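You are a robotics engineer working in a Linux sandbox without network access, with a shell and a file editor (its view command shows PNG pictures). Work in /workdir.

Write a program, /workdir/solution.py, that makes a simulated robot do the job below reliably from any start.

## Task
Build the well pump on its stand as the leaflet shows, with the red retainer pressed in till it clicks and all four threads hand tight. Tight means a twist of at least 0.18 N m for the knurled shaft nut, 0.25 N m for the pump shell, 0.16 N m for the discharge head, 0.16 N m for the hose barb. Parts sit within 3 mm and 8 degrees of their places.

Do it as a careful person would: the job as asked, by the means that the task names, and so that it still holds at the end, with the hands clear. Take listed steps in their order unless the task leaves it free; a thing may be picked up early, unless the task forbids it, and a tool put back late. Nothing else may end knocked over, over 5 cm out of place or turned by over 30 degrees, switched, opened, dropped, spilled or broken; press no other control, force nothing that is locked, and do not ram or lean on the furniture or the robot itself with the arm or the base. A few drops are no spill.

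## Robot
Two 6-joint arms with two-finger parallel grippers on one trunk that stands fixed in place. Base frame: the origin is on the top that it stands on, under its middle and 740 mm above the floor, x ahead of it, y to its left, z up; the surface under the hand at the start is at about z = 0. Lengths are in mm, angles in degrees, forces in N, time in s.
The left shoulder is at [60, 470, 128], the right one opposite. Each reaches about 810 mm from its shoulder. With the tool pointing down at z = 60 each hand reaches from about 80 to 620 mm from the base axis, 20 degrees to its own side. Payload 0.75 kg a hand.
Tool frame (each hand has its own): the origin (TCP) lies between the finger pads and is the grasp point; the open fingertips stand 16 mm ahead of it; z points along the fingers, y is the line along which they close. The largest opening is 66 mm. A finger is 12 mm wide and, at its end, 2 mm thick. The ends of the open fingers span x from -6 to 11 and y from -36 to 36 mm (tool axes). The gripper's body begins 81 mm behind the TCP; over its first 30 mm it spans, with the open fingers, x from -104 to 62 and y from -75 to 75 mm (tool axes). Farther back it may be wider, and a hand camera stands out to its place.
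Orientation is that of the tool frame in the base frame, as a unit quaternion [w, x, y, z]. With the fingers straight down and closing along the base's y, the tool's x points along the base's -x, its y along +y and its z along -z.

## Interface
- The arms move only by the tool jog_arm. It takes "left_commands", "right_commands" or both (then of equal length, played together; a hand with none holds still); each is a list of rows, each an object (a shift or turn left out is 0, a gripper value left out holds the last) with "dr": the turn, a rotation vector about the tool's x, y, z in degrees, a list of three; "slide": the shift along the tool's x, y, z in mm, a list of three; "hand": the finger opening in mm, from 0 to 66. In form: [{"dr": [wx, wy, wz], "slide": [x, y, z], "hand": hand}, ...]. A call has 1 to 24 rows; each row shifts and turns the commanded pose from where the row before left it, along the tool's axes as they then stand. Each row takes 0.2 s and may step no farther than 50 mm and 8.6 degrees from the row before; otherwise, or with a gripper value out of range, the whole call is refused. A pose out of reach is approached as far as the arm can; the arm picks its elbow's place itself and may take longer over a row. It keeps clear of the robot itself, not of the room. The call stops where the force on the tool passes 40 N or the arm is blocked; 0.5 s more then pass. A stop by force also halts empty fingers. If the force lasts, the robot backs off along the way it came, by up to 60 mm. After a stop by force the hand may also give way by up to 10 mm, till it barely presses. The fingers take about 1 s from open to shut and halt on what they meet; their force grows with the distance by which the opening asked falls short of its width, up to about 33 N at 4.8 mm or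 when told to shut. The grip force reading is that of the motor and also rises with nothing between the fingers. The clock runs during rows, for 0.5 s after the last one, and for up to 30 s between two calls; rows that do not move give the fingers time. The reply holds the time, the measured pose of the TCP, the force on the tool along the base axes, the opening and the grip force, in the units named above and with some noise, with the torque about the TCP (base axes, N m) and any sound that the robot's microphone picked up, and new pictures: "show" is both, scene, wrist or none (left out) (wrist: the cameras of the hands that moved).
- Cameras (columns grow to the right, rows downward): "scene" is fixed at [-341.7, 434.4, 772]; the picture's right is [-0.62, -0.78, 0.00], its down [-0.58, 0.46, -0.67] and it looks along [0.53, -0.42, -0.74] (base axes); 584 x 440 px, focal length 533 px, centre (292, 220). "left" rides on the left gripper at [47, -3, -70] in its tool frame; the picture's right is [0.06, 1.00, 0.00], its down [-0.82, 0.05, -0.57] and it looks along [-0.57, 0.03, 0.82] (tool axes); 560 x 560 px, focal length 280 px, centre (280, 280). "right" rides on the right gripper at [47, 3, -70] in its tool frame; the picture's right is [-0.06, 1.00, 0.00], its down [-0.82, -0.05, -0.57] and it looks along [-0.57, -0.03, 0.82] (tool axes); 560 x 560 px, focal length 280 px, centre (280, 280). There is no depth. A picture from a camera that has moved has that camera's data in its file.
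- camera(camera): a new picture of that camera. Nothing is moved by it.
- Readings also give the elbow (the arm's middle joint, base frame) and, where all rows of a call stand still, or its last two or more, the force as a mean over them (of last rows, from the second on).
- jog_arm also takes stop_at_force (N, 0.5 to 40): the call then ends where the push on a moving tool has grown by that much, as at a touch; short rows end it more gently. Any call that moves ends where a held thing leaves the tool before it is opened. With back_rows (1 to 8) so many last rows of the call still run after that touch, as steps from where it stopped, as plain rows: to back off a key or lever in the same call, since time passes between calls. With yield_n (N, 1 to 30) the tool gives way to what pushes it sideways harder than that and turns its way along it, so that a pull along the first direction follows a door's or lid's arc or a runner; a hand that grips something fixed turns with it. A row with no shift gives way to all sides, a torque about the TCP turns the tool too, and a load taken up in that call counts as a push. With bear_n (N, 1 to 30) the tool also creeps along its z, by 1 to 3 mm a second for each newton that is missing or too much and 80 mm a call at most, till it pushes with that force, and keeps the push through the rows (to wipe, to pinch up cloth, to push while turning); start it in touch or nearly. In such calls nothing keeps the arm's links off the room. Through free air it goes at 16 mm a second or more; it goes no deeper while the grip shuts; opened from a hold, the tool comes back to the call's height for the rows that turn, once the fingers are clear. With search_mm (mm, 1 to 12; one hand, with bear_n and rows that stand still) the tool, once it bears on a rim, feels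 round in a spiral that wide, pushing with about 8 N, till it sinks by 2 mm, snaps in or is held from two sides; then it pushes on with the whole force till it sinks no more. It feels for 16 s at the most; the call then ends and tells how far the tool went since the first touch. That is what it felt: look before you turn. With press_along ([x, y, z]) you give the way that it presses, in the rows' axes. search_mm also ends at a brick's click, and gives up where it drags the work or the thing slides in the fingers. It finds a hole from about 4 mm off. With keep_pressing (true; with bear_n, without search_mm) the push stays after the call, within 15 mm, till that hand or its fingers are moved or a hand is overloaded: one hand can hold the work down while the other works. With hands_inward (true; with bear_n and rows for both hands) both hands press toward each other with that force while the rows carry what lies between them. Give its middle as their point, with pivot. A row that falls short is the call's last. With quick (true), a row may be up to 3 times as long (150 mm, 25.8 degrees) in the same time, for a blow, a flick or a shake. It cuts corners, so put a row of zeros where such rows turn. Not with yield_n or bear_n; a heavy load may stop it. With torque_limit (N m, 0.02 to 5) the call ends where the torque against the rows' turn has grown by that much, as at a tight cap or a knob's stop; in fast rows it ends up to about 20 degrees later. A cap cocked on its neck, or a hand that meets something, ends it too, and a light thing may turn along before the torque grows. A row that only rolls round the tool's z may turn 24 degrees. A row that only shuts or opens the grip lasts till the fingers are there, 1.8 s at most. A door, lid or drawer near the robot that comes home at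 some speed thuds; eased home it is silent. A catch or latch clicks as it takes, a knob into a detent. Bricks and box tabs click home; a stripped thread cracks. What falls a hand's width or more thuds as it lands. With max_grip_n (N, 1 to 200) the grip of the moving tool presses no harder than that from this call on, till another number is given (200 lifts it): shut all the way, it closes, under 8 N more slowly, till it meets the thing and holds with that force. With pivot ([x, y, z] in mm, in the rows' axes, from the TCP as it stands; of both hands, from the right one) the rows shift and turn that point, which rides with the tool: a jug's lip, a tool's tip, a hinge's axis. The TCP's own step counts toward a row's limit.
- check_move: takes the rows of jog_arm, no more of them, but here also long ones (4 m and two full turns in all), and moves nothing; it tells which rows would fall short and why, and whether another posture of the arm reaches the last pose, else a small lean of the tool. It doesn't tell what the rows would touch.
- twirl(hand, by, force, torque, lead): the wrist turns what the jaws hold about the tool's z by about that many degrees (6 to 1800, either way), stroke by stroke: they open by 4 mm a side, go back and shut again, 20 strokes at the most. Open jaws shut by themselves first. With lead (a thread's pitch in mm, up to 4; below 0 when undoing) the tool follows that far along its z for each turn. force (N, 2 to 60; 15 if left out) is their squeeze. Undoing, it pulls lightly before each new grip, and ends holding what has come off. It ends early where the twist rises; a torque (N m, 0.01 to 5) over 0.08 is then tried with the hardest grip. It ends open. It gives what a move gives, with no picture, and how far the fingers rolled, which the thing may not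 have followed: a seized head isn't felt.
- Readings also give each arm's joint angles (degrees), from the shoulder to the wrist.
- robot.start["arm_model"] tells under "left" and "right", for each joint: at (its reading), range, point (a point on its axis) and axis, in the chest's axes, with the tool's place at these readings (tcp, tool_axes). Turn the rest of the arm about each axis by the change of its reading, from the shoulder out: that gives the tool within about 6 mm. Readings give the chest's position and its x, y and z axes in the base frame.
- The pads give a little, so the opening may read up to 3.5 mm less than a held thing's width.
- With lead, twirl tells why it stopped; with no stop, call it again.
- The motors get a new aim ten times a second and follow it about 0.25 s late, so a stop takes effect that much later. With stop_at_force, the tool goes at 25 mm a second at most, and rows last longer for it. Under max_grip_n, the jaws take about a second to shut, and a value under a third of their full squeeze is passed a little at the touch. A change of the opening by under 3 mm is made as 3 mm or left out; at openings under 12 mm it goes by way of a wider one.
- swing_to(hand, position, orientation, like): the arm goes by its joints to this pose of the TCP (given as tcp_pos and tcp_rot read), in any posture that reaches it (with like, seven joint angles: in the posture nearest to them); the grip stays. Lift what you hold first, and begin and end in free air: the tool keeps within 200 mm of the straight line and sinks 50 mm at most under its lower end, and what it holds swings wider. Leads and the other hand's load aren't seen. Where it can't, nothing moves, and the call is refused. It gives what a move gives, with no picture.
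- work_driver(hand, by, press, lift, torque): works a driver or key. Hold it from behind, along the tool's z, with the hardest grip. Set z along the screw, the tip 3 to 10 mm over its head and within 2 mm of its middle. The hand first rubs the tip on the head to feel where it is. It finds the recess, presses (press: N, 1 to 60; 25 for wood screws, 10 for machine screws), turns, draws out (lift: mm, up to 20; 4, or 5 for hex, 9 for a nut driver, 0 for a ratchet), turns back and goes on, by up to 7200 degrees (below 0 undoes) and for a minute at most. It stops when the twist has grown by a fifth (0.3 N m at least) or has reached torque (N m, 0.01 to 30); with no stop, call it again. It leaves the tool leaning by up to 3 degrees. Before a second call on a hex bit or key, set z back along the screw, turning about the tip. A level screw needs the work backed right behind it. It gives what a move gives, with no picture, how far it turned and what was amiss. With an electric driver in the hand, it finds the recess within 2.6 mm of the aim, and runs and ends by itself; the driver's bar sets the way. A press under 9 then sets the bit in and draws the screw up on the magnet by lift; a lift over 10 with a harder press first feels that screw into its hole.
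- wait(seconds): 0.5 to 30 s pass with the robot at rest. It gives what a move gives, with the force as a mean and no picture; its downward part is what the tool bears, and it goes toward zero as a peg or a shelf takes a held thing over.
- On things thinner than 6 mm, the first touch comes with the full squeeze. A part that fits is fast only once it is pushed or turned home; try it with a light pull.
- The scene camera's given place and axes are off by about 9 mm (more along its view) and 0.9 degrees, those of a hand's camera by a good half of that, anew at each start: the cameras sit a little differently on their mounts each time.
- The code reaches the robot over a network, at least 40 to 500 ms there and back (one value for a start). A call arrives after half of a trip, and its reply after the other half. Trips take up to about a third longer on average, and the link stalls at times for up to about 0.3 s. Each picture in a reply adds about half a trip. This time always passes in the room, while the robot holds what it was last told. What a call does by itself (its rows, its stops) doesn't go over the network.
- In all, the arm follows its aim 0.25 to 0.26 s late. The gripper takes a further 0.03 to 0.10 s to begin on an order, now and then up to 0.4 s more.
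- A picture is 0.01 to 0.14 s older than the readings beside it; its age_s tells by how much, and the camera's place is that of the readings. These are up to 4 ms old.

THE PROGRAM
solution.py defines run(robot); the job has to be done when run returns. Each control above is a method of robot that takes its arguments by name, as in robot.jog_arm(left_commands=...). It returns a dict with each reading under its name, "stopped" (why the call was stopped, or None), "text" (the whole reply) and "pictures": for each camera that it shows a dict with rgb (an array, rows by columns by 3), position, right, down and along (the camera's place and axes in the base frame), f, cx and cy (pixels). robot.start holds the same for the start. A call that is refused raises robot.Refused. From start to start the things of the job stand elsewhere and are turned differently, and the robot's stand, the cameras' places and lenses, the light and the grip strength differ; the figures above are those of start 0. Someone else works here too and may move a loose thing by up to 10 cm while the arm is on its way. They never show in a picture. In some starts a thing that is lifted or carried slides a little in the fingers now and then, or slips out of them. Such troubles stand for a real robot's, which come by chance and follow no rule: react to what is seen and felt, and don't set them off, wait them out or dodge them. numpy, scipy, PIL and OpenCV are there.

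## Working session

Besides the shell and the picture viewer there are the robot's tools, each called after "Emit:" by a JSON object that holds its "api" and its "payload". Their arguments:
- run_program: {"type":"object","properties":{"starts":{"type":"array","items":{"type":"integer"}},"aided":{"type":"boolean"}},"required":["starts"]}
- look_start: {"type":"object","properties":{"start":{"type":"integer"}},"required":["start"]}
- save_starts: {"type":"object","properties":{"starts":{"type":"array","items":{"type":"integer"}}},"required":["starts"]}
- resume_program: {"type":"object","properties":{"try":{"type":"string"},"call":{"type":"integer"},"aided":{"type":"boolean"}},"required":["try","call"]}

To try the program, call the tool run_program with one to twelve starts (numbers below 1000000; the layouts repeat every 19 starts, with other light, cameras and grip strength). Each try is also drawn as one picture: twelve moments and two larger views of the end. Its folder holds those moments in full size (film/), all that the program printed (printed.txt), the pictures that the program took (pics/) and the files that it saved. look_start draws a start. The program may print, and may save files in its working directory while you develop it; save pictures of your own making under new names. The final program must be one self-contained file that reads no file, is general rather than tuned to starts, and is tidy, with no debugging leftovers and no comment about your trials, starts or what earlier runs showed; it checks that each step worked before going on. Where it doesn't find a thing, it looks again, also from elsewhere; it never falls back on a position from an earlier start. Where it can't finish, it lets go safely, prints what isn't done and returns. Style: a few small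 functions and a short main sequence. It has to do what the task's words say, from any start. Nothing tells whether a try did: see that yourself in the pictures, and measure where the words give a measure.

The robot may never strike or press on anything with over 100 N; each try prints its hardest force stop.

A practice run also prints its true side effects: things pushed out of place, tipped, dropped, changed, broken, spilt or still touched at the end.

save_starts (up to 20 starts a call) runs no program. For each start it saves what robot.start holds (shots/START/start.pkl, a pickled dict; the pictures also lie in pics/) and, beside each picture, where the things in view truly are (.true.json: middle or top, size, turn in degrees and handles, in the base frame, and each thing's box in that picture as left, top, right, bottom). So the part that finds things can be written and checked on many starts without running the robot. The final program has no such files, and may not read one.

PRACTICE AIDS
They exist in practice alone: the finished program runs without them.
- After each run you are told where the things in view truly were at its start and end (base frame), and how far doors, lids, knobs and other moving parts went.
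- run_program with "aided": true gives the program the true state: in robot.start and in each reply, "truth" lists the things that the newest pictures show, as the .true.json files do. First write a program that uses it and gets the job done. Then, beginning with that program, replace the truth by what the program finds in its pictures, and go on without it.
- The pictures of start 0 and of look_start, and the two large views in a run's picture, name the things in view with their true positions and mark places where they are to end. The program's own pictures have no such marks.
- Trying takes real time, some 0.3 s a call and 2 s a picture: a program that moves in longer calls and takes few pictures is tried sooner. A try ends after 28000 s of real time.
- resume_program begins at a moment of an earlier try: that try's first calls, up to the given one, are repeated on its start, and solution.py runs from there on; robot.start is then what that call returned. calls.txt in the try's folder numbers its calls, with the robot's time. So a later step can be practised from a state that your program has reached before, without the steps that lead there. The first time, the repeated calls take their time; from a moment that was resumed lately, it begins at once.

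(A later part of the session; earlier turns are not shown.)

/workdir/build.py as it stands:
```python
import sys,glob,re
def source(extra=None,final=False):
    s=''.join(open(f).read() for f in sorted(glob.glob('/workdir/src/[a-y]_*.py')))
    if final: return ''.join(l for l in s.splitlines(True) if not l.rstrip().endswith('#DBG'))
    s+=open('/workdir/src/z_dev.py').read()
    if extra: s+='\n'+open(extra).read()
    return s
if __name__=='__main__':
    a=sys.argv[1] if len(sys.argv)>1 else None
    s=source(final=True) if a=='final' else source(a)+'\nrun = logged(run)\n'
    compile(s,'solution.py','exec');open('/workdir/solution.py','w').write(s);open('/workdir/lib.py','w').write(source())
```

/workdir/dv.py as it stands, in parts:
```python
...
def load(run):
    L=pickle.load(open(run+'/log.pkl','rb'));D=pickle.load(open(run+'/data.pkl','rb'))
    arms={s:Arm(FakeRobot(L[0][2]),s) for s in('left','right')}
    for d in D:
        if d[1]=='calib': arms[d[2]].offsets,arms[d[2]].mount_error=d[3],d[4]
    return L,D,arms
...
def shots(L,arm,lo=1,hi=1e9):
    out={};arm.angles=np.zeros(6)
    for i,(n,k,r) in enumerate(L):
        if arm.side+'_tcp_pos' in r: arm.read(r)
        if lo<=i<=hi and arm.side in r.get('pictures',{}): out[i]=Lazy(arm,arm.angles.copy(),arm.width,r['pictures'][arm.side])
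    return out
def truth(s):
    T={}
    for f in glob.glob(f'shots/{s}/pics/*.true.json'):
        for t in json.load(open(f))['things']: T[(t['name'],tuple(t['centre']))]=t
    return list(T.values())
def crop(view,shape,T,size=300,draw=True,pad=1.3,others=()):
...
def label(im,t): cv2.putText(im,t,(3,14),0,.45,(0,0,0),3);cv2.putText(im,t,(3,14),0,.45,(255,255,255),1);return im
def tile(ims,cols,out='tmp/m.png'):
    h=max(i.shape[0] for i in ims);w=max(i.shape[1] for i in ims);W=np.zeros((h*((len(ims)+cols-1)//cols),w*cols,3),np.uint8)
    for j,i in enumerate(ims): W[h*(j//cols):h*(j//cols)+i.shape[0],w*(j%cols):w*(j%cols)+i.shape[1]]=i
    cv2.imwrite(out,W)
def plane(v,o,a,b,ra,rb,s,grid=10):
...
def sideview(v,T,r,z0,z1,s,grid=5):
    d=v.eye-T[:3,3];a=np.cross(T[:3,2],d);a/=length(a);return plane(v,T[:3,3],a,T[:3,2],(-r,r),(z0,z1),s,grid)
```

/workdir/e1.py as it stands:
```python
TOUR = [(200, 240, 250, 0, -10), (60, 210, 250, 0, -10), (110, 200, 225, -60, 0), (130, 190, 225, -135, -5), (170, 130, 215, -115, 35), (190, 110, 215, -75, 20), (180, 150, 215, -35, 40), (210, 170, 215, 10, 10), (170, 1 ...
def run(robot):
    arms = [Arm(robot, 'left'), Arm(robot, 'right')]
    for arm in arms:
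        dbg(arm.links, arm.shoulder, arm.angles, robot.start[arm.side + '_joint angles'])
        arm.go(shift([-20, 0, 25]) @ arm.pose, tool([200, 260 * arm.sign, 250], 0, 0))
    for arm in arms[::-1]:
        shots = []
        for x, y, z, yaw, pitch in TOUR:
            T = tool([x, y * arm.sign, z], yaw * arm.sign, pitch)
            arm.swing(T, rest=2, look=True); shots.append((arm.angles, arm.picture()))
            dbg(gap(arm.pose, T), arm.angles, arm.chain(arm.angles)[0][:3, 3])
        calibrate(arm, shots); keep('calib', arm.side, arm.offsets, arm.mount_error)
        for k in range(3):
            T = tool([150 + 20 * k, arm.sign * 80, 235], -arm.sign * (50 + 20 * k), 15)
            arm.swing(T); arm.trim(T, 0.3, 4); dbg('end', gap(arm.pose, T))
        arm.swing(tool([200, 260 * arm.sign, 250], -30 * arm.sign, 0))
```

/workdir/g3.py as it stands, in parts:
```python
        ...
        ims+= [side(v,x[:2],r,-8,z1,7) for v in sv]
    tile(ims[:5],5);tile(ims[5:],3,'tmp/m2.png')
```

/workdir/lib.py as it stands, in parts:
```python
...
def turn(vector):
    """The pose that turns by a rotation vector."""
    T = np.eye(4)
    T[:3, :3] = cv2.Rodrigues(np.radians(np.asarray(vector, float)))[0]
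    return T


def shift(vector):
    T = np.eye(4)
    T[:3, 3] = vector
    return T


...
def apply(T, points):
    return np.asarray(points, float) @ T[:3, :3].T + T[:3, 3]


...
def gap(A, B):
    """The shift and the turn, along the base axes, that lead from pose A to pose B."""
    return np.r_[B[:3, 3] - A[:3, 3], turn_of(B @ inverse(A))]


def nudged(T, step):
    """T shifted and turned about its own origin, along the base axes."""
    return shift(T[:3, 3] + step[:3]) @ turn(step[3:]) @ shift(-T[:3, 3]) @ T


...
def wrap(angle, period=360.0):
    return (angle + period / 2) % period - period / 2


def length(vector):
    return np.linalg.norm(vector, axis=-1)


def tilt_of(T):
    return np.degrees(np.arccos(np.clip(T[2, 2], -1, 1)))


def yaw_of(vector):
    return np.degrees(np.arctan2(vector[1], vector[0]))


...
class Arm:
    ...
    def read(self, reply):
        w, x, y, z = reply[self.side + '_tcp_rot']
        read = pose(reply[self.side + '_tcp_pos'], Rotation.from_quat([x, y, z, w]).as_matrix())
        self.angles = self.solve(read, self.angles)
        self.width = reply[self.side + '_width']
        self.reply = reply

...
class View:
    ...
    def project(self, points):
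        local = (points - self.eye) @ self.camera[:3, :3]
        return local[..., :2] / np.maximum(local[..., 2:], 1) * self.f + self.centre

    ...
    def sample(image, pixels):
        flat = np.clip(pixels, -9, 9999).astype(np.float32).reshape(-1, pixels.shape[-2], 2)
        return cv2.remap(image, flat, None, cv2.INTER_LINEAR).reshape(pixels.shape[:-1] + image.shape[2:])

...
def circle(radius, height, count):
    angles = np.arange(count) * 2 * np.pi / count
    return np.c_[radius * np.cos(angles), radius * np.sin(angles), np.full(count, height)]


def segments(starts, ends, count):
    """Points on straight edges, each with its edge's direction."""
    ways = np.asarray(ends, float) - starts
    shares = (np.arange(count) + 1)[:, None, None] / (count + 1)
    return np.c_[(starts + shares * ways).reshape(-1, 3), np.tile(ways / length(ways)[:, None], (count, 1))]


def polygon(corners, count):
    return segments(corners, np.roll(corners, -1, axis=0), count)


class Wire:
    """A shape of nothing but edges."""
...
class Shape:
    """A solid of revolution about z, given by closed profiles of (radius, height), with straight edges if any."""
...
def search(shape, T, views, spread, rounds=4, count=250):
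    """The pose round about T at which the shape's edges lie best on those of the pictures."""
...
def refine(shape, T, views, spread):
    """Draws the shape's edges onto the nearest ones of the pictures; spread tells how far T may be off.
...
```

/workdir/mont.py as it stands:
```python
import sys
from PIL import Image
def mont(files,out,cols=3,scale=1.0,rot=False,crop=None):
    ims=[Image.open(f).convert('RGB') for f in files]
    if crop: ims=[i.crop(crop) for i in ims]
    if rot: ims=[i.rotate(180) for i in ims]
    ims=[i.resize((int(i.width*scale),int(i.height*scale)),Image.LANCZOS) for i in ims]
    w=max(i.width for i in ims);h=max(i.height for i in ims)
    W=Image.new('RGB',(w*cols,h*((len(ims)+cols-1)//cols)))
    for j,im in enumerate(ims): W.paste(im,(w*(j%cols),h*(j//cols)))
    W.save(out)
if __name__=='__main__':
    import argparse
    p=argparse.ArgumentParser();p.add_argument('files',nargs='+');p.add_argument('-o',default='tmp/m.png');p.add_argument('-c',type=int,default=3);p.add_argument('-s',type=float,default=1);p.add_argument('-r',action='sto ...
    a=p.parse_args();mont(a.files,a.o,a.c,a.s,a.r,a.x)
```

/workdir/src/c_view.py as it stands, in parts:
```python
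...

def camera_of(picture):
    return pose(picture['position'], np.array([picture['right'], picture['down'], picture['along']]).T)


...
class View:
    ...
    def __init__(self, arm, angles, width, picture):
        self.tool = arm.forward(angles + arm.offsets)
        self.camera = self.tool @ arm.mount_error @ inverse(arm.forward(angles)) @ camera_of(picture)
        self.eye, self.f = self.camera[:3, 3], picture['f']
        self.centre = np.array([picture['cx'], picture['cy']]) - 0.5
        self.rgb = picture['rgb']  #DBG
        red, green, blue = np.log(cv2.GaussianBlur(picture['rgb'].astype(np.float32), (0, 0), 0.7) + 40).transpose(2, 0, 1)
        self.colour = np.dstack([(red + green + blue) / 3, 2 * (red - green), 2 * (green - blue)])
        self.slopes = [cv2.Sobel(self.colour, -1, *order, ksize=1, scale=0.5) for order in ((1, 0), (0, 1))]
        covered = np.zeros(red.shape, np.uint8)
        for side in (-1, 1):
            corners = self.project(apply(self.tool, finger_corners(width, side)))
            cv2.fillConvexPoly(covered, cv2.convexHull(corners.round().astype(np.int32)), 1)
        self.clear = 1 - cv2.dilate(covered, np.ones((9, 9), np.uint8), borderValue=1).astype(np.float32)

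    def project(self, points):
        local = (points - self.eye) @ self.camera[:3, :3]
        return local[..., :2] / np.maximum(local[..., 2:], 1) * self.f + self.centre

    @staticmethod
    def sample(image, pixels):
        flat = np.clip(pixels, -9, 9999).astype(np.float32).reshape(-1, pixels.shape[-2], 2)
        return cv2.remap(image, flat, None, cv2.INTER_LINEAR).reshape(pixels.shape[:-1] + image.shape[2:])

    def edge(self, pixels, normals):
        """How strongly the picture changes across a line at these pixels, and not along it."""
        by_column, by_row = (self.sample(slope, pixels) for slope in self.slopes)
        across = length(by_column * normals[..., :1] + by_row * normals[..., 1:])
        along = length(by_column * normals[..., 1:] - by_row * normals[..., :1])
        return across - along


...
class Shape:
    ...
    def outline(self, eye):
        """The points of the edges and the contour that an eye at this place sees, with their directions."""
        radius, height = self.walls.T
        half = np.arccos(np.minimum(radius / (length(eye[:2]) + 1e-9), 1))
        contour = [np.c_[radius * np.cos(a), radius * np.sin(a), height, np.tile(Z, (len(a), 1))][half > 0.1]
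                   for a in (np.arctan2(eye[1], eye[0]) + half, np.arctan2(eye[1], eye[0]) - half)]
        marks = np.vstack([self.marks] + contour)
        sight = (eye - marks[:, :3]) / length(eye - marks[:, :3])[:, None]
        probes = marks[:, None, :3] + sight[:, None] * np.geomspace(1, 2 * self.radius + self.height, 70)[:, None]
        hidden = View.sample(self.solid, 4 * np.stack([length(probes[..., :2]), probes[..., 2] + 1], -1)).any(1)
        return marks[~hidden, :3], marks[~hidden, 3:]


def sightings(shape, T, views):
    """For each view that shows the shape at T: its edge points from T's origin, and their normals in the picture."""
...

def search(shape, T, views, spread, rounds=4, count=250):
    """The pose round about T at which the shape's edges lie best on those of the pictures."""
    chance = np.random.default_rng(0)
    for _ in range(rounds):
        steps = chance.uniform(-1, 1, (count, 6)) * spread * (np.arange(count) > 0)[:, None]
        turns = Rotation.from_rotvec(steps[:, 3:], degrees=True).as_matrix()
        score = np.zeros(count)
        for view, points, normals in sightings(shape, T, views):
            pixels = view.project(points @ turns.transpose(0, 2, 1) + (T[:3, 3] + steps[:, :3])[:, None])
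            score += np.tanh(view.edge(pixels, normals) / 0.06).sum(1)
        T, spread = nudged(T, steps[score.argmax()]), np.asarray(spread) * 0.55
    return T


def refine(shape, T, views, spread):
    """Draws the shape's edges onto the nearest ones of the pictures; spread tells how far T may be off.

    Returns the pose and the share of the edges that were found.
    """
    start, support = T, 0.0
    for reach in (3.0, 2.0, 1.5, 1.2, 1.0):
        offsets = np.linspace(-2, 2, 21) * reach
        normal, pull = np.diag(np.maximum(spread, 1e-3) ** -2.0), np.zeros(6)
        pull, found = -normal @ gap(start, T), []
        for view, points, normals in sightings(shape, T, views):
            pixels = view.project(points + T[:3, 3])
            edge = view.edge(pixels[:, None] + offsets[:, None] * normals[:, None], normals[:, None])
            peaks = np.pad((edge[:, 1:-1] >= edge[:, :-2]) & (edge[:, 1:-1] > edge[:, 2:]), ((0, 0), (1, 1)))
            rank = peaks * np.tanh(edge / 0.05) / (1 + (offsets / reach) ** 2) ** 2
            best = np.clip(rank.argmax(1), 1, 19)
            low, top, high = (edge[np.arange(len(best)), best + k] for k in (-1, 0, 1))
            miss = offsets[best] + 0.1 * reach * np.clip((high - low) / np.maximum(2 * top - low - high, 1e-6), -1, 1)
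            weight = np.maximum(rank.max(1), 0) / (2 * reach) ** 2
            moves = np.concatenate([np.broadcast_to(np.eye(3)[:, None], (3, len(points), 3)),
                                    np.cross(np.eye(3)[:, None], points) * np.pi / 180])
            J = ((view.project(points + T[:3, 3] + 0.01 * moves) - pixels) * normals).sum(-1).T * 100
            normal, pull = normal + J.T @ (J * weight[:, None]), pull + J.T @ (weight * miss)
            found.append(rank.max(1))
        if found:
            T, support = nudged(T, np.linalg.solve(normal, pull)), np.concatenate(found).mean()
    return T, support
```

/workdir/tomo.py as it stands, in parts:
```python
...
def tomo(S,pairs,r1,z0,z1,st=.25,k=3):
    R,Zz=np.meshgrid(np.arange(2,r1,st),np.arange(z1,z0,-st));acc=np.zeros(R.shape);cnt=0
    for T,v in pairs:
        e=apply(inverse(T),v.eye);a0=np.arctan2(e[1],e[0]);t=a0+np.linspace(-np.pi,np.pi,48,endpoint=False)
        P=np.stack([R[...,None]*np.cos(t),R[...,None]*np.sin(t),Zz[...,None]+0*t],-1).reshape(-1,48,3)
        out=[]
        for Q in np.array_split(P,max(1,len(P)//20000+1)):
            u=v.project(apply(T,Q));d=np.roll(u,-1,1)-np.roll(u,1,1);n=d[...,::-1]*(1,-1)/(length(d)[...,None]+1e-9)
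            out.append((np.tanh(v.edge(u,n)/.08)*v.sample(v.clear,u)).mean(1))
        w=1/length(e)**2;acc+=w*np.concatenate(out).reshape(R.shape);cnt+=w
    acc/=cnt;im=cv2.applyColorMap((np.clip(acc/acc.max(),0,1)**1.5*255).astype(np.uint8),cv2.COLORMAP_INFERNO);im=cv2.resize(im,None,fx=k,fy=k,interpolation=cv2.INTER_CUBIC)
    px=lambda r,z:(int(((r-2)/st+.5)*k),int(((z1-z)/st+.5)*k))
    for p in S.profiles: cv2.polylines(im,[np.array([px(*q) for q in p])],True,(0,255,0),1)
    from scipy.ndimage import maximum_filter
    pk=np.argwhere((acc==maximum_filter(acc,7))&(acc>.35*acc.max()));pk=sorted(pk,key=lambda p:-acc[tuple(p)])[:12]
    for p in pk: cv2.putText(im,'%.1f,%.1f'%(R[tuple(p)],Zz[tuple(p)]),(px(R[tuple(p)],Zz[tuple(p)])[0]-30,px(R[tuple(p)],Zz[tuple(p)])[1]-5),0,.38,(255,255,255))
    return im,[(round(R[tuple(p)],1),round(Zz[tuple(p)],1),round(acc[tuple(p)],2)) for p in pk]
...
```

```bash
cd /workdir && cat > src/e_parts.py <<'E'

# ---------------------------------------------------------------- the parts

def tube(bore, radius, top, foot=0):
    return [(bore, foot), (radius, foot), (radius, top), (bore, top)]


def hexagon(flats, height):
    return circle(flats / 3 ** 0.5, height, 6)


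PLATE = np.array([[60, 60, 10], [-60, 60, 10], [-60, -60, 10], [60, -60, 10]])
SHAPES = {
    'stand': Shape([[(0, 10), (28, 10), (28, 16), (24.5, 16), (24.5, 57), (21, 57), (21, 60), (0, 60)], tube(0, 4, 186, 158)],
                   np.vstack([polygon(PLATE, 40), segments(hexagon(12, 62), hexagon(12, 152), 25)])),
    'screen': Shape([tube(25, 28, 26)]),
    'impeller': Shape([tube(13, 20, 8), tube(0, 9.4, 20, 2)]),
    'diffuser': Shape([[(22, 0), (24.5, 0), (24.5, 20), (21.7, 20), (21.7, 22.7), (10, 22.7), (10, 18.5), (22, 18.5)]]),
    'sleeve': Shape([tube(4.4, 9.3, 12)]),
    'nut': Shape([tube(4.3, 14, 12)]),
    'shell': Shape([tube(25.3, 28, 156)]),
    'head': Shape([[(9, 0), (28, 0), (28, 28), (20, 28), (20, 42), (15.7, 42), (15.7, 24), (9, 24)]]),
    'poppet': Shape([[(0, 0), (7, 0), (7, 10), (14, 10), (14, 13), (6, 14), (6, 42), (0, 42)]]),
    'retainer': Shape([tube(6, 17, 8)]),
    'barb': Shape([[(8.6, 0), (25, 0), (25, 24.5), (23.2, 27), (12, 27), (12, 58.5), (8.6, 58.5)]]),
}

# A ring on top of each part (inner radius, outer radius, height), and its colour against that of the table.
LOOKS = {
    'stand': (30, 62, 10, (-0.17, -0.8, -0.44)),
    'screen': (24, 29, 26, (0.25, -0.22, -0.35)),
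    'impeller': (12, 20, 8, (0.3, -0.2, -0.23)),
    'diffuser': (8, 24, 22, (-0.43, -0.24, -0.41)),
    'sleeve': (0, 9, 12, (-0.5, -0.22, -0.39)),
    'nut': (4, 14, 12, (0.1, 0.0, 0.5)),
    'shell': (24, 29, 156, (0.35, -0.27, -0.39)),
    'head': (9, 28, 30, (-0.25, -0.52, -0.85)),
    'poppet': (0, 14, 13, (0.3, -0.23, -0.33)),
    'retainer': (6, 17, 8, (0.0, 0.85, -0.3)),
    'barb': (9, 25, 27, (-0.2, 0.16, 0.58)),
}
E
cat > src/f_find.py <<'E'

# ---------------------------------------------------------------- finding parts

CELL = 2.0
TABLE = np.stack(np.meshgrid(np.arange(-110, 380, CELL), np.arange(-460, 460, CELL), 0.0, indexing='ij'), -1)[:, :, 0]


def colours_at(views, points):
    """Each view's colours at the points, and how much it counts there: most from near and from above."""
    colours, weights = [], []
    for view in views:
        pixels, sight = view.project(points), view.eye - points
        colours.append(view.sample(view.colour, pixels))
        weights.append(view.sample(view.clear, pixels) * np.maximum(sight[..., 2] / length(sight) - 0.45, 0) ** 2)
    return np.array(colours), np.array(weights)


def table_colour(views):
    colours, weights = colours_at(views, TABLE[35:195:4, 50:-50:4])
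    return np.median(colours[weights > 0.02], axis=0)


def likeness(colours, colour):
    """Above 0 where colours, taken against the table's, are nearer to this colour than to the table's."""
    scale = np.array([0.5, 1, 1])
    return np.clip((length(colours * scale) - 1.3 * length((colours - colour) * scale)) / length(colour * scale), -0.3, 1)


def likely_places(kind, views, table, count):
    """The places on the table that look most like a part of this kind."""
    inner, outer, height, colour = LOOKS[kind]
    colours, weights = colours_at(views, TABLE + Z * (height + 6))
    like = (likeness(colours - table, colour) * weights).sum(0) / (weights.sum(0) + 0.02)
    radius = length(np.dstack(np.mgrid[-45:46, -45:46])) * CELL
    ring, around = (radius >= inner) & (radius <= outer), (radius > outer + 6) & (radius < outer + 16)
    score = cv2.filter2D(like, -1, ring / ring.sum() - around / around.sum())
    score += 0.3 * cv2.filter2D(like, -1, ring / ring.sum())
    places = []
    for _ in range(count):
        place = TABLE.reshape(-1, 3)[score.argmax()]
        places.append((place, score.max()))
        score[length(TABLE - place) < outer + 12] = -1
    return places


def locate(kind, T, views, play=6.0, lean=24.0):
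    """Fits a part that stands or leans about at T. Returns its pose and the share of its edges that were found."""
    shape = SHAPES[kind]
    middle = shift(Z * LOOKS[kind][2])
    fits = []
    for tilt in {0, lean}:
        found = search(shape, T, views, [play, play, 5, tilt, tilt, 0], count=500, rounds=5)
        fits.append(refine(shape, found, views, [2, 2, 2, tilt / 4, tilt / 4, 0]))
    return max(fits, key=lambda fit: fit[1] + 0.02 * (tilt_of(fit[0]) < 0.1))
E
python build.py e1.py; cat > t2.py <<'E'
from dv import *
import time
N={'left':dict(impeller=5,diffuser=5,sleeve=1,nut=1,stand=1),'right':dict(screen=1,head=1,poppet=1,retainer=1,barb=1,shell=1,stand=1)}
for s in (0,1,4,6,11,12,14,18):
  L,D,A=load(f'runs/006_start{s}')
  for side in A:
    V=[v() for v in shots(L,A[side]).values()];tc=table_colour(V);t=time.time();out=''
    for k,n in N[side].items():
        P=likely_places(k,V,tc,n+2);o=[]
        for p,sc in P:
            T,sup=locate(k,shift(p+6*Z),V) if k!='stand' else (np.eye(4),0)
            o.append('%d/%d'%(sc*100,sup*100)+('t%d'%tilt_of(T) if tilt_of(T)>1 else ''))
        out+=k[:4]+' '+' '.join(o[:n])+' | '+' '.join(o[n:])+'; '
    print(s,out,round(time.time()-t))
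E
time python t2.py
```

```text
0 impe 121/63 117/71 115/67 101/67 98/63 | 74/20t15 67/21t26; diff 116/60 115/62t13 108/60 107/60 100/58 | 70/9t20 63/10; slee 111/78 | 76/19 76/13; nut 66/26 | 62/69 38/28t34; stan 78/0 | 27/0 24/0;  13
0 scre 83/41 | 72/69 50/16; head 131/56 | 36/10t18 33/8; popp 132/61 | 64/28 59/20; reta 127/34t23 | 20/0 15/0; barb 102/55 | 78/24 18/6; shel 64/44 | 28/10t22 27/17t32; stan 84/0 | 28/0 21/0;  14
1 impe 122/61 121/68 115/63 105/68 102/64 | 71/36 67/21t13; diff 114/61t10 111/57 106/59 100/56 93/56 | 68/14t42 60/11t27; slee 96/74 | 77/15 73/16; nut 73/69 | 63/21 40/23; stan 73/0 | 20/0 19/0;  12
1 scre 85/43 | 78/66 61/13; head 135/52 | 37/11t13 35/11; popp 132/58 | 82/12t17 75/13; reta 141/34 | 18/9 17/11; barb 104/54 | 69/26t24 25/18; shel 42/10 | 31/27t30 31/15t24; stan 85/0 | 26/0 25/0;  13
4 impe 117/68 113/63 105/65t2 104/65t1 102/67 | 66/16 66/34t30; diff 119/58 110/56t14 104/55 102/56 95/56 | 58/13t24 54/17t28; slee 102/76 | 82/16 78/18t34; nut 61/54t21 | 60/36t40 42/26t28; stan 80/0 | 25/0 24/0;  12
4 scre 84/40 | 78/64 48/13; head 132/53t1 | 37/11 34/9; popp 114/59 | 59/18 54/14t31; reta 100/39t20 | 18/0 16/0; barb 107/50 | 86/23 18/0; shel 68/45 | 32/9 29/13; stan 84/0 | 27/0 18/0;  14
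6 impe 121/61 112/69 99/67 94/68 81/66 | 71/35 67/19; diff 116/59 115/60 107/58 103/59 91/58 | 70/13t44 60/12t33; slee 106/75 | 75/20 74/19t40; nut 101/69 | 63/31t31 45/22t20; stan 72/0 | 25/0 19/0;  13
6 scre 84/43 | 71/19t21 69/21; head 135/52 | 36/11t16 33/11; popp 130/60 | 82/9 64/18; reta 102/38t14 | 15/0 12/21t47; barb 99/55 | 70/24 21/18; shel 33/17t1 | 27/15t25 23/12t9; stan 80/0 | 27/0 20/0;  14
11 impe 129/57 121/62 104/62t2 101/57 97/55t3 | 80/17t7 74/27; diff 111/44 106/47t15 103/46 100/45 92/47 | 67/8 64/9; slee 105/61 | 79/32 78/28t8; nut 81/57 | 65/19 39/20; stan 79/0 | 20/0 15/0;  13
11 scre 89/13t17 | 73/13 63/29; head 133/32t8 | 37/9 35/8; popp 137/57 | 81/8 70/16t7; reta 131/35t24 | 15/0 9/0; barb 104/52 | 81/24 16/19t16; shel 38/13t15 | 34/11t23 24/9t27; stan 83/0 | 31/0 27/0;  17
12 impe 115/63 99/60t1 96/60 92/59 79/58t20 | 61/12 60/16; diff 116/52 110/54t15 110/50 102/52 85/51 | 60/13t30 52/11t25; slee 94/71 | 76/14 72/31; nut 123/63 | 64/19t10 42/28t43; stan 74/0 | 26/0 23/0;  14
12 scre 87/59t1 | 83/41t8 78/11; head 134/49 | 36/7 33/7; popp 106/56 | 80/8 77/9t8; reta 126/36t22 | 15/0 13/0; barb 111/51 | 79/24t17 24/15; shel 38/14t27 | 34/8 24/6; stan 80/0 | 27/0 25/0;  17
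14 impe 128/65 124/63 118/65 104/66t11 93/62 | 72/18 68/15; diff 116/52 112/58t11 107/49 105/52 101/51 | 69/17t29 63/14; slee 95/75 | 84/26t28 74/26t26; nut 62/28t29 | 50/65 30/26t25; stan 78/0 | 25/0 24/0;  16
14 scre 84/43t7 | 78/64t1 50/17t20; head 125/52 | 37/10 34/10; popp 131/55 | 73/11 60/12t25; reta 87/36t12 | 12/0 9/18; barb 71/22 | 43/33 19/19t12; shel 67/41 | 36/14t26 31/17t33; stan 82/0 | 27/0 26/0;  17
18 impe 110/66 108/69t2 102/67 94/65 92/61 | 70/39 67/10; diff 113/61 105/60 103/57 103/58 95/56 | 62/12 58/12; slee 95/24t27 | 92/81 71/18t27; nut 65/24 | 47/68t3 39/26t33; stan 71/0 | 23/0 17/0;  15
18 scre 83/40 | 74/67 68/10; head 132/51 | 37/7 33/8; popp 131/57 | 86/14t7 82/10t19; reta 89/42t9 | 19/4 14/0; barb 116/50 | 80/23 29/19t18; shel 37/17t26 | 36/8t26 26/10t8; stan 83/0 | 25/0 21/0;  16
real	3m51.642s
user	3m45.301s
sys	0m4.869s
```

```bash
cd /workdir && python - <<'E'
s=open('src/c_view.py').read()
s=s.replace('''        self.slopes = [cv2.Sobel(self.colour, -1, *order, ksize=1, scale=0.5) for order in ((1, 0), (0, 1))]
''','''        right, down = (cv2.Sobel(self.colour, -1, *order, ksize=1, scale=0.5) for order in ((1, 0), (0, 1)))
        doubled = np.dstack([(right ** 2 - down ** 2).sum(2), 2 * (right * down).sum(2)])
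        strength = np.sqrt(length(doubled))[..., None] + 1e-6
        self.edges = doubled / strength     # as long as the edge is strong, at twice the angle of its normal
        self.soft_edges = cv2.GaussianBlur(self.edges / (strength + FAINT), (0, 0), 1.2)
''')
s=s.replace('''    @staticmethod
    def sample(image, pixels):
        flat = np.clip(pixels, -9, 9999).astype(np.float32).reshape(-1, pixels.shape[-2], 2)
        return cv2.remap(image, flat, None, cv2.INTER_LINEAR).reshape(pixels.shape[:-1] + image.shape[2:])

    def edge(self, pixels, normals):
        """How strongly the picture changes across a line at these pixels, and not along it."""
        by_column, by_row = (self.sample(slope, pixels) for slope in self.slopes)
        across = length(by_column * normals[..., :1] + by_row * normals[..., 1:])
        along = length(by_column * normals[..., 1:] - by_row * normals[..., :1])
        return across - along
''','''
def sample(image, pixels, kind=cv2.INTER_LINEAR):
    flat = np.clip(pixels, -9, 9999).astype(np.float32).reshape(-1, pixels.shape[-2], 2)
    return cv2.remap(image, flat, None, kind).reshape(pixels.shape[:-1] + image.shape[2:])


def edge_across(edges, normals):
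    """How strongly the picture changes along the normals, and not across them."""
    x, y = normals[..., 0], normals[..., 1]
    return edges[..., 0] * (x * x - y * y) + edges[..., 1] * (2 * x * y)
''').replace('View.sample','sample').replace('view.sample','sample')
s=s.replace("def camera_of","FAINT = 0.03    # the change of log colour per pixel at an edge that just counts\n\n\ndef camera_of",1)
i=s.index('def search(');j=s.index('def refine(')
s=s[:i]+'''def search(shape, T, views, spread, rounds=5, count=400):
    """The pose round about T at which the shape's edges lie best on those of the pictures."""
    chance = np.random.default_rng(0)
    for stage in range(rounds):
        seen = list(sightings(shape, T, views))
        if not seen:
            break
        middle = np.vstack([points for _, points, _ in seen]).mean(0)
        steps = chance.uniform(-1, 1, (count // (1 + stage), 6)) * spread * 0.55 ** stage
        steps[0] = 0
        turns = Rotation.from_rotvec(steps[:, 3:], degrees=True).as_matrix()
        steps[:, :3] += middle - turns @ middle
        score = 0
        for view, points, normals in seen:
            some = slice(0, None, 1 + len(points) // 90)
            pixels = view.project(points[some] @ turns.transpose(0, 2, 1) + (T[:3, 3] + steps[:, :3])[:, None])
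            score += edge_across(sample(view.soft_edges, pixels), normals[some]).sum(1) * some.step
        T = nudged(T, steps[score.argmax()])
    return T


'''+s[j:]
s=s.replace("edge = view.edge(pixels[:, None] + offsets[:, None] * normals[:, None], normals[:, None])","probes = pixels[:, None] + offsets[:, None] * normals[:, None]\n            edge = edge_across(sample(view.edges, probes, cv2.INTER_CUBIC), normals[:, None])").replace("np.tanh(edge / 0.05)","np.tanh(edge / FAINT)")
s=s.replace('''        normal, pull = np.diag(np.maximum(spread, 1e-3) ** -2.0), np.zeros(6)
''','''        normal = np.diag(np.maximum(spread, 1e-3) ** -2.0)
''')
open('src/c_view.py','w').write(s)
s=open('src/f_find.py').read().replace('view.sample','sample')
s=s.replace("def likely_places(kind, views, table, count):","def likely_places(kind, views, table, taken, count):").replace('''    places = []
''','''    for place, reach in taken:
        score[length(TABLE[..., :2] - place[:2]) < reach + 0.5 * outer] = -1
    places = []
''')
i=s.index('def locate')
s=s[:i]+'''def best_views(views, point, count=5):
    """The views that show a point unhidden and from nearest."""
    shown = [view for view in views if sample(view.clear, view.project(point + circle(12, 0, 8))[None]).mean() > 0.7]
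    return sorted(shown, key=lambda view: length(view.eye - point))[:count]


def locate(kind, T, views, play=6.0, lean=24.0):
    """Fits a part that stands or leans about at T. Returns its pose and the share of its edges that were found."""
    shape = SHAPES[kind]
    views = best_views(views, apply(T, Z * LOOKS[kind][2]))
    fits = []
    for tilt, count in ((0, 500), (lean, 3000)):
        found = search(shape, T, views, [play, play, 5, tilt, tilt, 0], count=count)
        fits.append(refine(shape, found, views, [2, 2, 2, tilt / 4, tilt / 4, 0]))
    return max(fits, key=lambda fit: fit[1] + 0.03 * (tilt_of(fit[0]) < 0.1))
'''
open('src/f_find.py','w').write(s)
E
sed -i 's/v\.sample/sample/g' dv.py tomo.py; sed -i 's/v.edge(u,n)/edge_across(sample(v.edges,u),n)/' tomo.py; python build.py e1.py; cat > t2.py <<'E'
from dv import *
import time
N={'left':dict(stand=1,diffuser=5,impeller=5,nut=1,sleeve=1),'right':dict(stand=1,head=1,retainer=1,barb=1,poppet=1,shell=1,screen=1)}
ims=[]
for s in map(int,sys.argv[2:]):
  L,D,A=load(f'runs/006_start{s}')
  for side in A:
    V=[v() for v in shots(L,A[side]).values()];tc=table_colour(V);t=time.time();out=''
    taken=[(np.zeros(3),52),(A[side].shoulder,90)]
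    for k,n in N[side].items():
        P=likely_places(k,V,tc,taken,n+(2 if k!='stand' else 0));o=[]
        for j,(p,sc) in enumerate(P):
            T,sup=locate(k,shift(p+6*Z),V) if k!='stand' else (shift(p),1)
            o.append('%d/%d'%(sc*100,sup*100)+('t%d'%tilt_of(T) if tilt_of(T)>1 else ''))
            if sup>.4: taken.append((T[:3,3],SHAPES[k].radius if k!='stand' else 60))
            if k in('screen','retainer') and j==0: ims.append(label(crop(best_views(V,T[:3,3])[0],SHAPES[k],T,260),f'{s} {T[:3,3].round()}'))
        out+=k[:4]+' '+' '.join(o[:n])+' | '+' '.join(o[n:])+'; '
    print(s,out,round(time.time()-t))
tile(ims,4,sys.argv[1])
E
export OMP_NUM_THREADS=1; python t2.py tmp/a.png 0 1 4 6 > tmp/a.txt & python t2.py tmp/b.png 11 12 14 18; wait; cat tmp/a.txt; python mont.py tmp/a.png tmp/b.png -c 1
```

```text
11 stan 79/100 | ; diff 111/49 106/53t15 103/49 100/48 92/49 | 67/16 50/16; impe 129/60 121/66 104/63 101/63 97/61t3 | 80/18 65/21; nut 81/55 | 18/26 13/0; slee 105/64 | 78/39t51 75/21;  7
11 stan 83/100 | ; head 133/55t15 | 25/20 15/13; reta 131/38t20 | 15/0 9/0; barb 104/55 | 14/0 8/0; popp 137/65 | 81/18t23 70/18; shel 38/15t33 | 34/15t13 24/15t18; scre 89/15 | 73/16 52/65t9;  5
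12 stan 74/100 | ; diff 116/58 110/62t13 110/53 102/56 85/54 | 46/14 44/13; impe 115/66 99/62 96/63 92/63 79/65t21 | 61/14 60/19; nut 123/62 | 39/34t51 31/28; slee 94/77 | 71/22t26 70/29t34;  6
12 stan 80/100 | ; head 134/52 | 16/18 16/0; reta 126/46t22 | 15/0 13/0; barb 111/53 | 15/17 15/0; popp 106/59 | 80/12 77/17t10; shel 35/16t24 | 35/15t28 24/16t48; scre 87/63 | 78/14 69/15;  6
14 stan 78/100 | ; diff 116/57 112/63t11 107/53 105/56 101/53 | 58/25t39 48/24; impe 128/69 124/68 118/70 104/71t11 93/68 | 72/23 68/21; nut 50/67 | 3/39t30 2/13; slee 95/81 | 84/25 73/27t45;  6
14 stan 82/100 | ; head 125/55 | 30/22 16/14; reta 87/39t20 | 12/0 9/22; barb 43/35 | 12/0 12/0; popp 131/62 | 73/15 60/20t19; shel 67/49 | 36/23t26 31/17; scre 78/68t1 | 50/30t23 47/26t33;  5
18 stan 71/100 | ; diff 113/68 105/65 103/62 103/62 95/59 | 57/22t39 52/24t44; impe 110/74 108/74t2 102/72 94/68 92/66 | 67/16 65/21; nut 47/66 | 39/42t48 26/36; slee 95/25 | 92/86 71/26;  6
18 stan 83/100 | ; head 132/55 | 30/21 17/0; reta 89/46t20 | 19/0 14/0; barb 116/52 | 19/0 14/0; popp 131/66 | 86/21 82/14; shel 37/16 | 36/15t20 26/15t27; scre 74/75 | 68/17 66/14;  5
0 stan 78/100 | ; diff 116/65 115/68t13 108/64 107/65 100/61 | 70/19t30 41/21; impe 121/68 117/73 115/70 101/73 98/70 | 74/26t15 67/23; nut 62/70 | 19/26t49 17/27; slee 111/83 | 76/23 75/14;  7
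0 stan 84/100 | ; head 131/61 | 17/0 17/0; reta 127/36t23 | 20/0 15/0; barb 102/56 | 18/0 16/0; popp 132/69 | 64/33 59/26; shel 64/57 | 27/13 27/25t40; scre 72/77 | 50/22 46/19;  5
1 stan 73/100 | ; diff 114/66t11 111/61 106/62 100/58 93/59 | 51/18t42 49/15; impe 122/65 121/71 115/69t2 105/71 102/68 | 67/28t28 59/23; nut 73/70 | 40/32t52 31/32; slee 96/79 | 73/19 73/18;  6
1 stan 85/100 | ; head 135/57 | 16/0 15/0; reta 141/35t16 | 18/0 17/0; barb 104/57 | 17/0 16/0; popp 132/68 | 82/22t18 75/19t18; shel 42/18 | 31/17 31/31t15; scre 78/73 | 61/25t22 60/17;  4
4 stan 80/100 | ; diff 119/64 110/63t11 104/59 102/60 95/59 | 54/18t49 46/15; impe 117/70 113/67 105/68 104/71 102/69 | 66/24t11 64/21; nut 61/69t24 | 39/29 23/33t44; slee 102/82 | 78/28t35 75/26t49;  6
4 stan 84/100 | ; head 132/54 | 21/20 19/0; reta 100/37t21 | 18/0 16/0; barb 107/51 | 18/0 15/0; popp 114/63 | 59/21 53/33t23; shel 68/58 | 32/20t30 28/16; scre 78/70 | 48/18 42/16;  5
6 stan 72/100 | ; diff 116/66 115/65 107/65 103/63 91/61 | 60/19t47 53/16; impe 121/65 112/71 99/70 94/71 81/71 | 67/24 66/25; nut 101/71 | 21/32 12/0; slee 106/81 | 74/28t47 72/20t28;  6
6 stan 80/100 | ; head 135/55 | 19/23t36 14/17; reta 102/45t16 | 15/0 12/0; barb 99/58 | 12/0 11/0; popp 130/70 | 82/17t21 64/21; shel 27/21 | 24/20t29 21/23; scre 71/19 | 69/25 55/61t12;  5
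```

View /workdir/tmp/m.png

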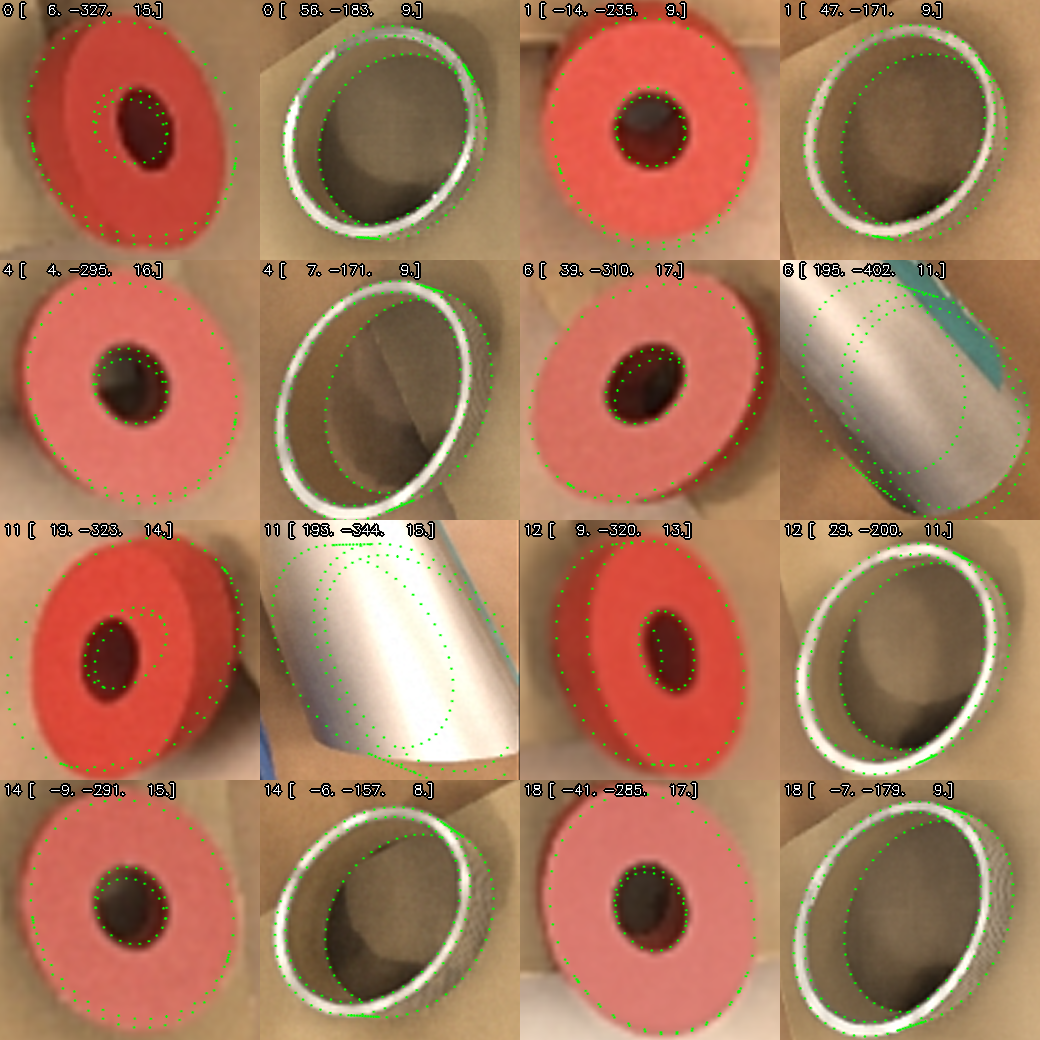

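```bash
cd /workdir && cat > t2.py <<'E'
from tomo import *
S=Shape([[(6,0),(15.5,0),(15.5,8),(19,8),(19,17),(6,17)]]);pairs=[];ims=[]
for s,c in((4,(4,-295)),(14,(-9,-291)),(18,(-41,-285)),(0,(6,-327)),(11,(19,-323)),(12,(9,-320)),(1,(-14,-235)),(6,(39,-310))):
    L,D,A=load(f'runs/006_start{s}');V=[v() for v in shots(L,A['right']).values()]
    if s==0: L,D,A=load('runs/005_start0');V+=[v() for v in shots(L,A['right'],120).values()]
    V=best_views(V,np.r_[c,20]);T=search(S,shift([*c,6]),V,[8,8,6,25,25,0],count=6000);T,sup=refine(S,T,V,[2,2,2,5,5,0]);print(s,T[:3,3],tilt_of(T),sup)
    pairs+=[(T,v) for v in V];v=min(V,key=lambda v:(v.eye-T[:3,3])@T[:3,2]/length(v.eye-T[:3,3]));ims.append(crop(v,S,T,300))
ims.append(tomo(S,pairs,25,-3,21)[0])
tile(ims,5)
E
python t2.py
```

```text
4 [   5.35 -296.16    6.49] 13.406924339319533 0.5097580993769018
14 [  -8.75 -291.04    5.72] 9.700614728412912 0.5419692721131912
18 [ -39.86 -285.15    5.61] 7.782549890326262 0.446003422333511
0 [   7.12 -319.87    5.76] 27.25252150090301 0.46996449822542186
11 [  20.13 -315.99    4.93] 26.232027955496946 0.52297131255589
12 [   8.64 -316.39    3.52] 28.188577689231376 0.5402496644692358
1 [ -14.84 -235.29    2.51] 13.19863714471254 0.4087230368915679
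6 [  39.47 -311.17    9.56] 12.74873033321648 0.5206939443420113
```

View /workdir/tmp/m.png

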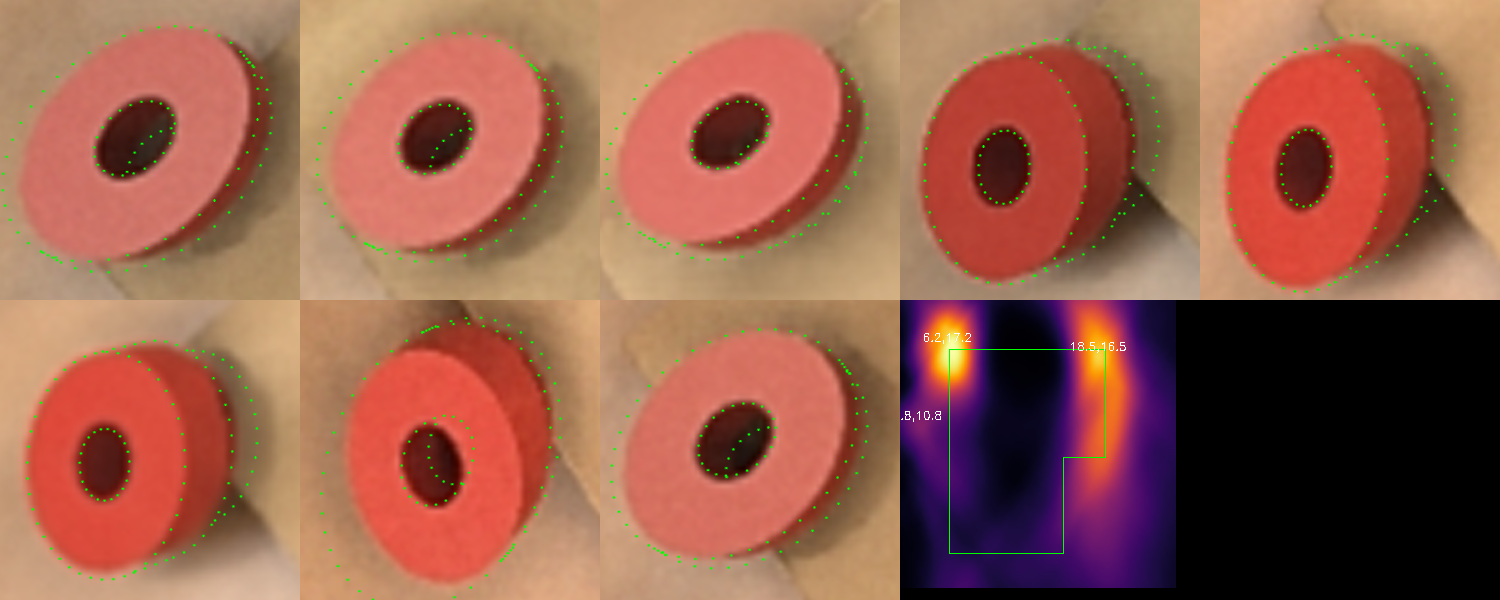

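```bash
cd /workdir && cat > t3.py <<'E'
from tomo import *
S=SHAPES['stand'];pairs=[];ims=[];P=Wire(polygon(PLATE,40))
for s in (0,1,4,6,11,12,14,18):
  t=[t for t in truth(s) if t['name']=='pump stand'][0]
  L,D,A=load(f'runs/006_start{s}')
  for side in A:
    V=[v() for v in shots(L,A[side]).values()];T=shift([*t['centre'][:2],0])@turn(Z*t['yaw'])
    V=best_views(V,apply(T,Z*60),6)
    T=search(S,T,V,[10,10,3,0,0,3],count=2000);T,sup=refine(S,T,V,[2,2,2,0,0,2])
    T2,sup2=refine(S,T,V,[2,2,2,1,1,2])
    H=[Wire(segments(apply(turn(Z*a),hexagon(12,70)),apply(turn(Z*a),hexagon(12,150)),40)) for a in range(-30,30,5)]
    sc=[np.mean([np.mean(edge_across(sample(v.edges,v.project(p+T2[:3,3])[None]),n)) for v,p,n in sightings(h,T2,V)]) for h in H]
    print(s,side,(T[:3,3]-[*t['centre'][:2],0]).round(1),round(wrap(yaw_of(T[:,0])-t['yaw']),1),round(sup,2),gap(T,T2)[3:5],(np.array(sc)*1000).round().astype(int))
    pairs+=[(T2,v) for v in V[:2]]
    if s in(1,14,18): ims.append(sideview(V[0],T2,35,0,195,6,10))
    if s==14 and side=='left': ims2=[plane(V[0],apply(T,Z*10),T[:3,0],T[:3,1],(-70,70),(-70,70),3)]
tile(ims[:4],4);tile([tomo(S,pairs[::2],31,5,66,k=4)[0]]+ims2,2,'tmp/m2.png')
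E
python t3.py; python mont.py tmp/m.png tmp/m2.png -c 1 -s .85
```

```text
0 left [4.3 1.6 1.1] 0.4 0.47 [0.15 0.29] [70 70 69 68 69 71 73 71 68 66 67 68]
0 right [-5.4 -2.  -1. ] -0.1 0.43 [-0.06  0.13] [54 54 48 41 38 34 31 31 33 39 46 50]
1 left [-4.4  1.2  1.8] 0.4 0.42 [-0.67  0.26] [54 49 48 51 52 51 48 45 43 44 48 55]
1 right [1.  0.3 0.3] 0.4 0.46 [-0.04 -0.01] [61 55 48 46 46 46 43 39 37 41 50 59]
4 left [-2.2 -3.   0.2] 0.0 0.47 [ 0.09 -0.04] [67 64 57 49 42 37 35 37 43 51 59 65]
4 right [4.1 2.9 0.8] 0.9 0.39 [ 0.01 -0.46] [56 56 54 50 45 41 40 38 35 35 39 48]
6 left [-1.8  0.   0.8] 0.4 0.47 [ 0.03 -0.14] [65 65 59 54 54 56 56 56 56 55 57 61]
6 right [ 5.  -6.9  2.5] -1.0 0.4 [0.54 0.08] [52 51 45 40 34 30 28 29 32 36 42 48]
11 left [-8.8 -1.7 -0.9] -0.5 0.36 [-1.05  0.12] [51 52 52 50 48 46 45 42 41 42 44 48]
11 right [-15.1   5.2  -2.3] 1.1 0.43 [ 0.27 -0.29] [53 50 44 41 40 39 38 38 38 41 46 51]
12 left [12.1 -0.3  0.4] 0.2 0.46 [ 0.11 -0.  ] [54 52 48 44 44 46 50 50 49 49 50 53]
12 right [-2.  -1.5  1.3] -0.5 0.39 [0.23 0.21] [55 55 50 45 42 40 38 36 35 36 40 48]
14 left [-13.4  -4.   -0.2] -1.1 0.42 [-0.11 -0.36] [53 51 51 51 51 53 57 59 59 57 56 55]
14 right [-11.6   2.7  -1.5] 0.0 0.41 [-0.01  0.3 ] [63 55 43 38 37 37 37 37 40 45 49 56]
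18 left [-2.8 -1.1  1.1] 0.7 0.43 [-0.37  0.18] [70 67 63 56 50 46 47 50 56 61 65 68]
18 right [-3.5  1.9 -1.2] 0.7 0.42 [ 0.2  -0.04] [68 68 63 55 50 47 45 44 42 41 47 58]
```

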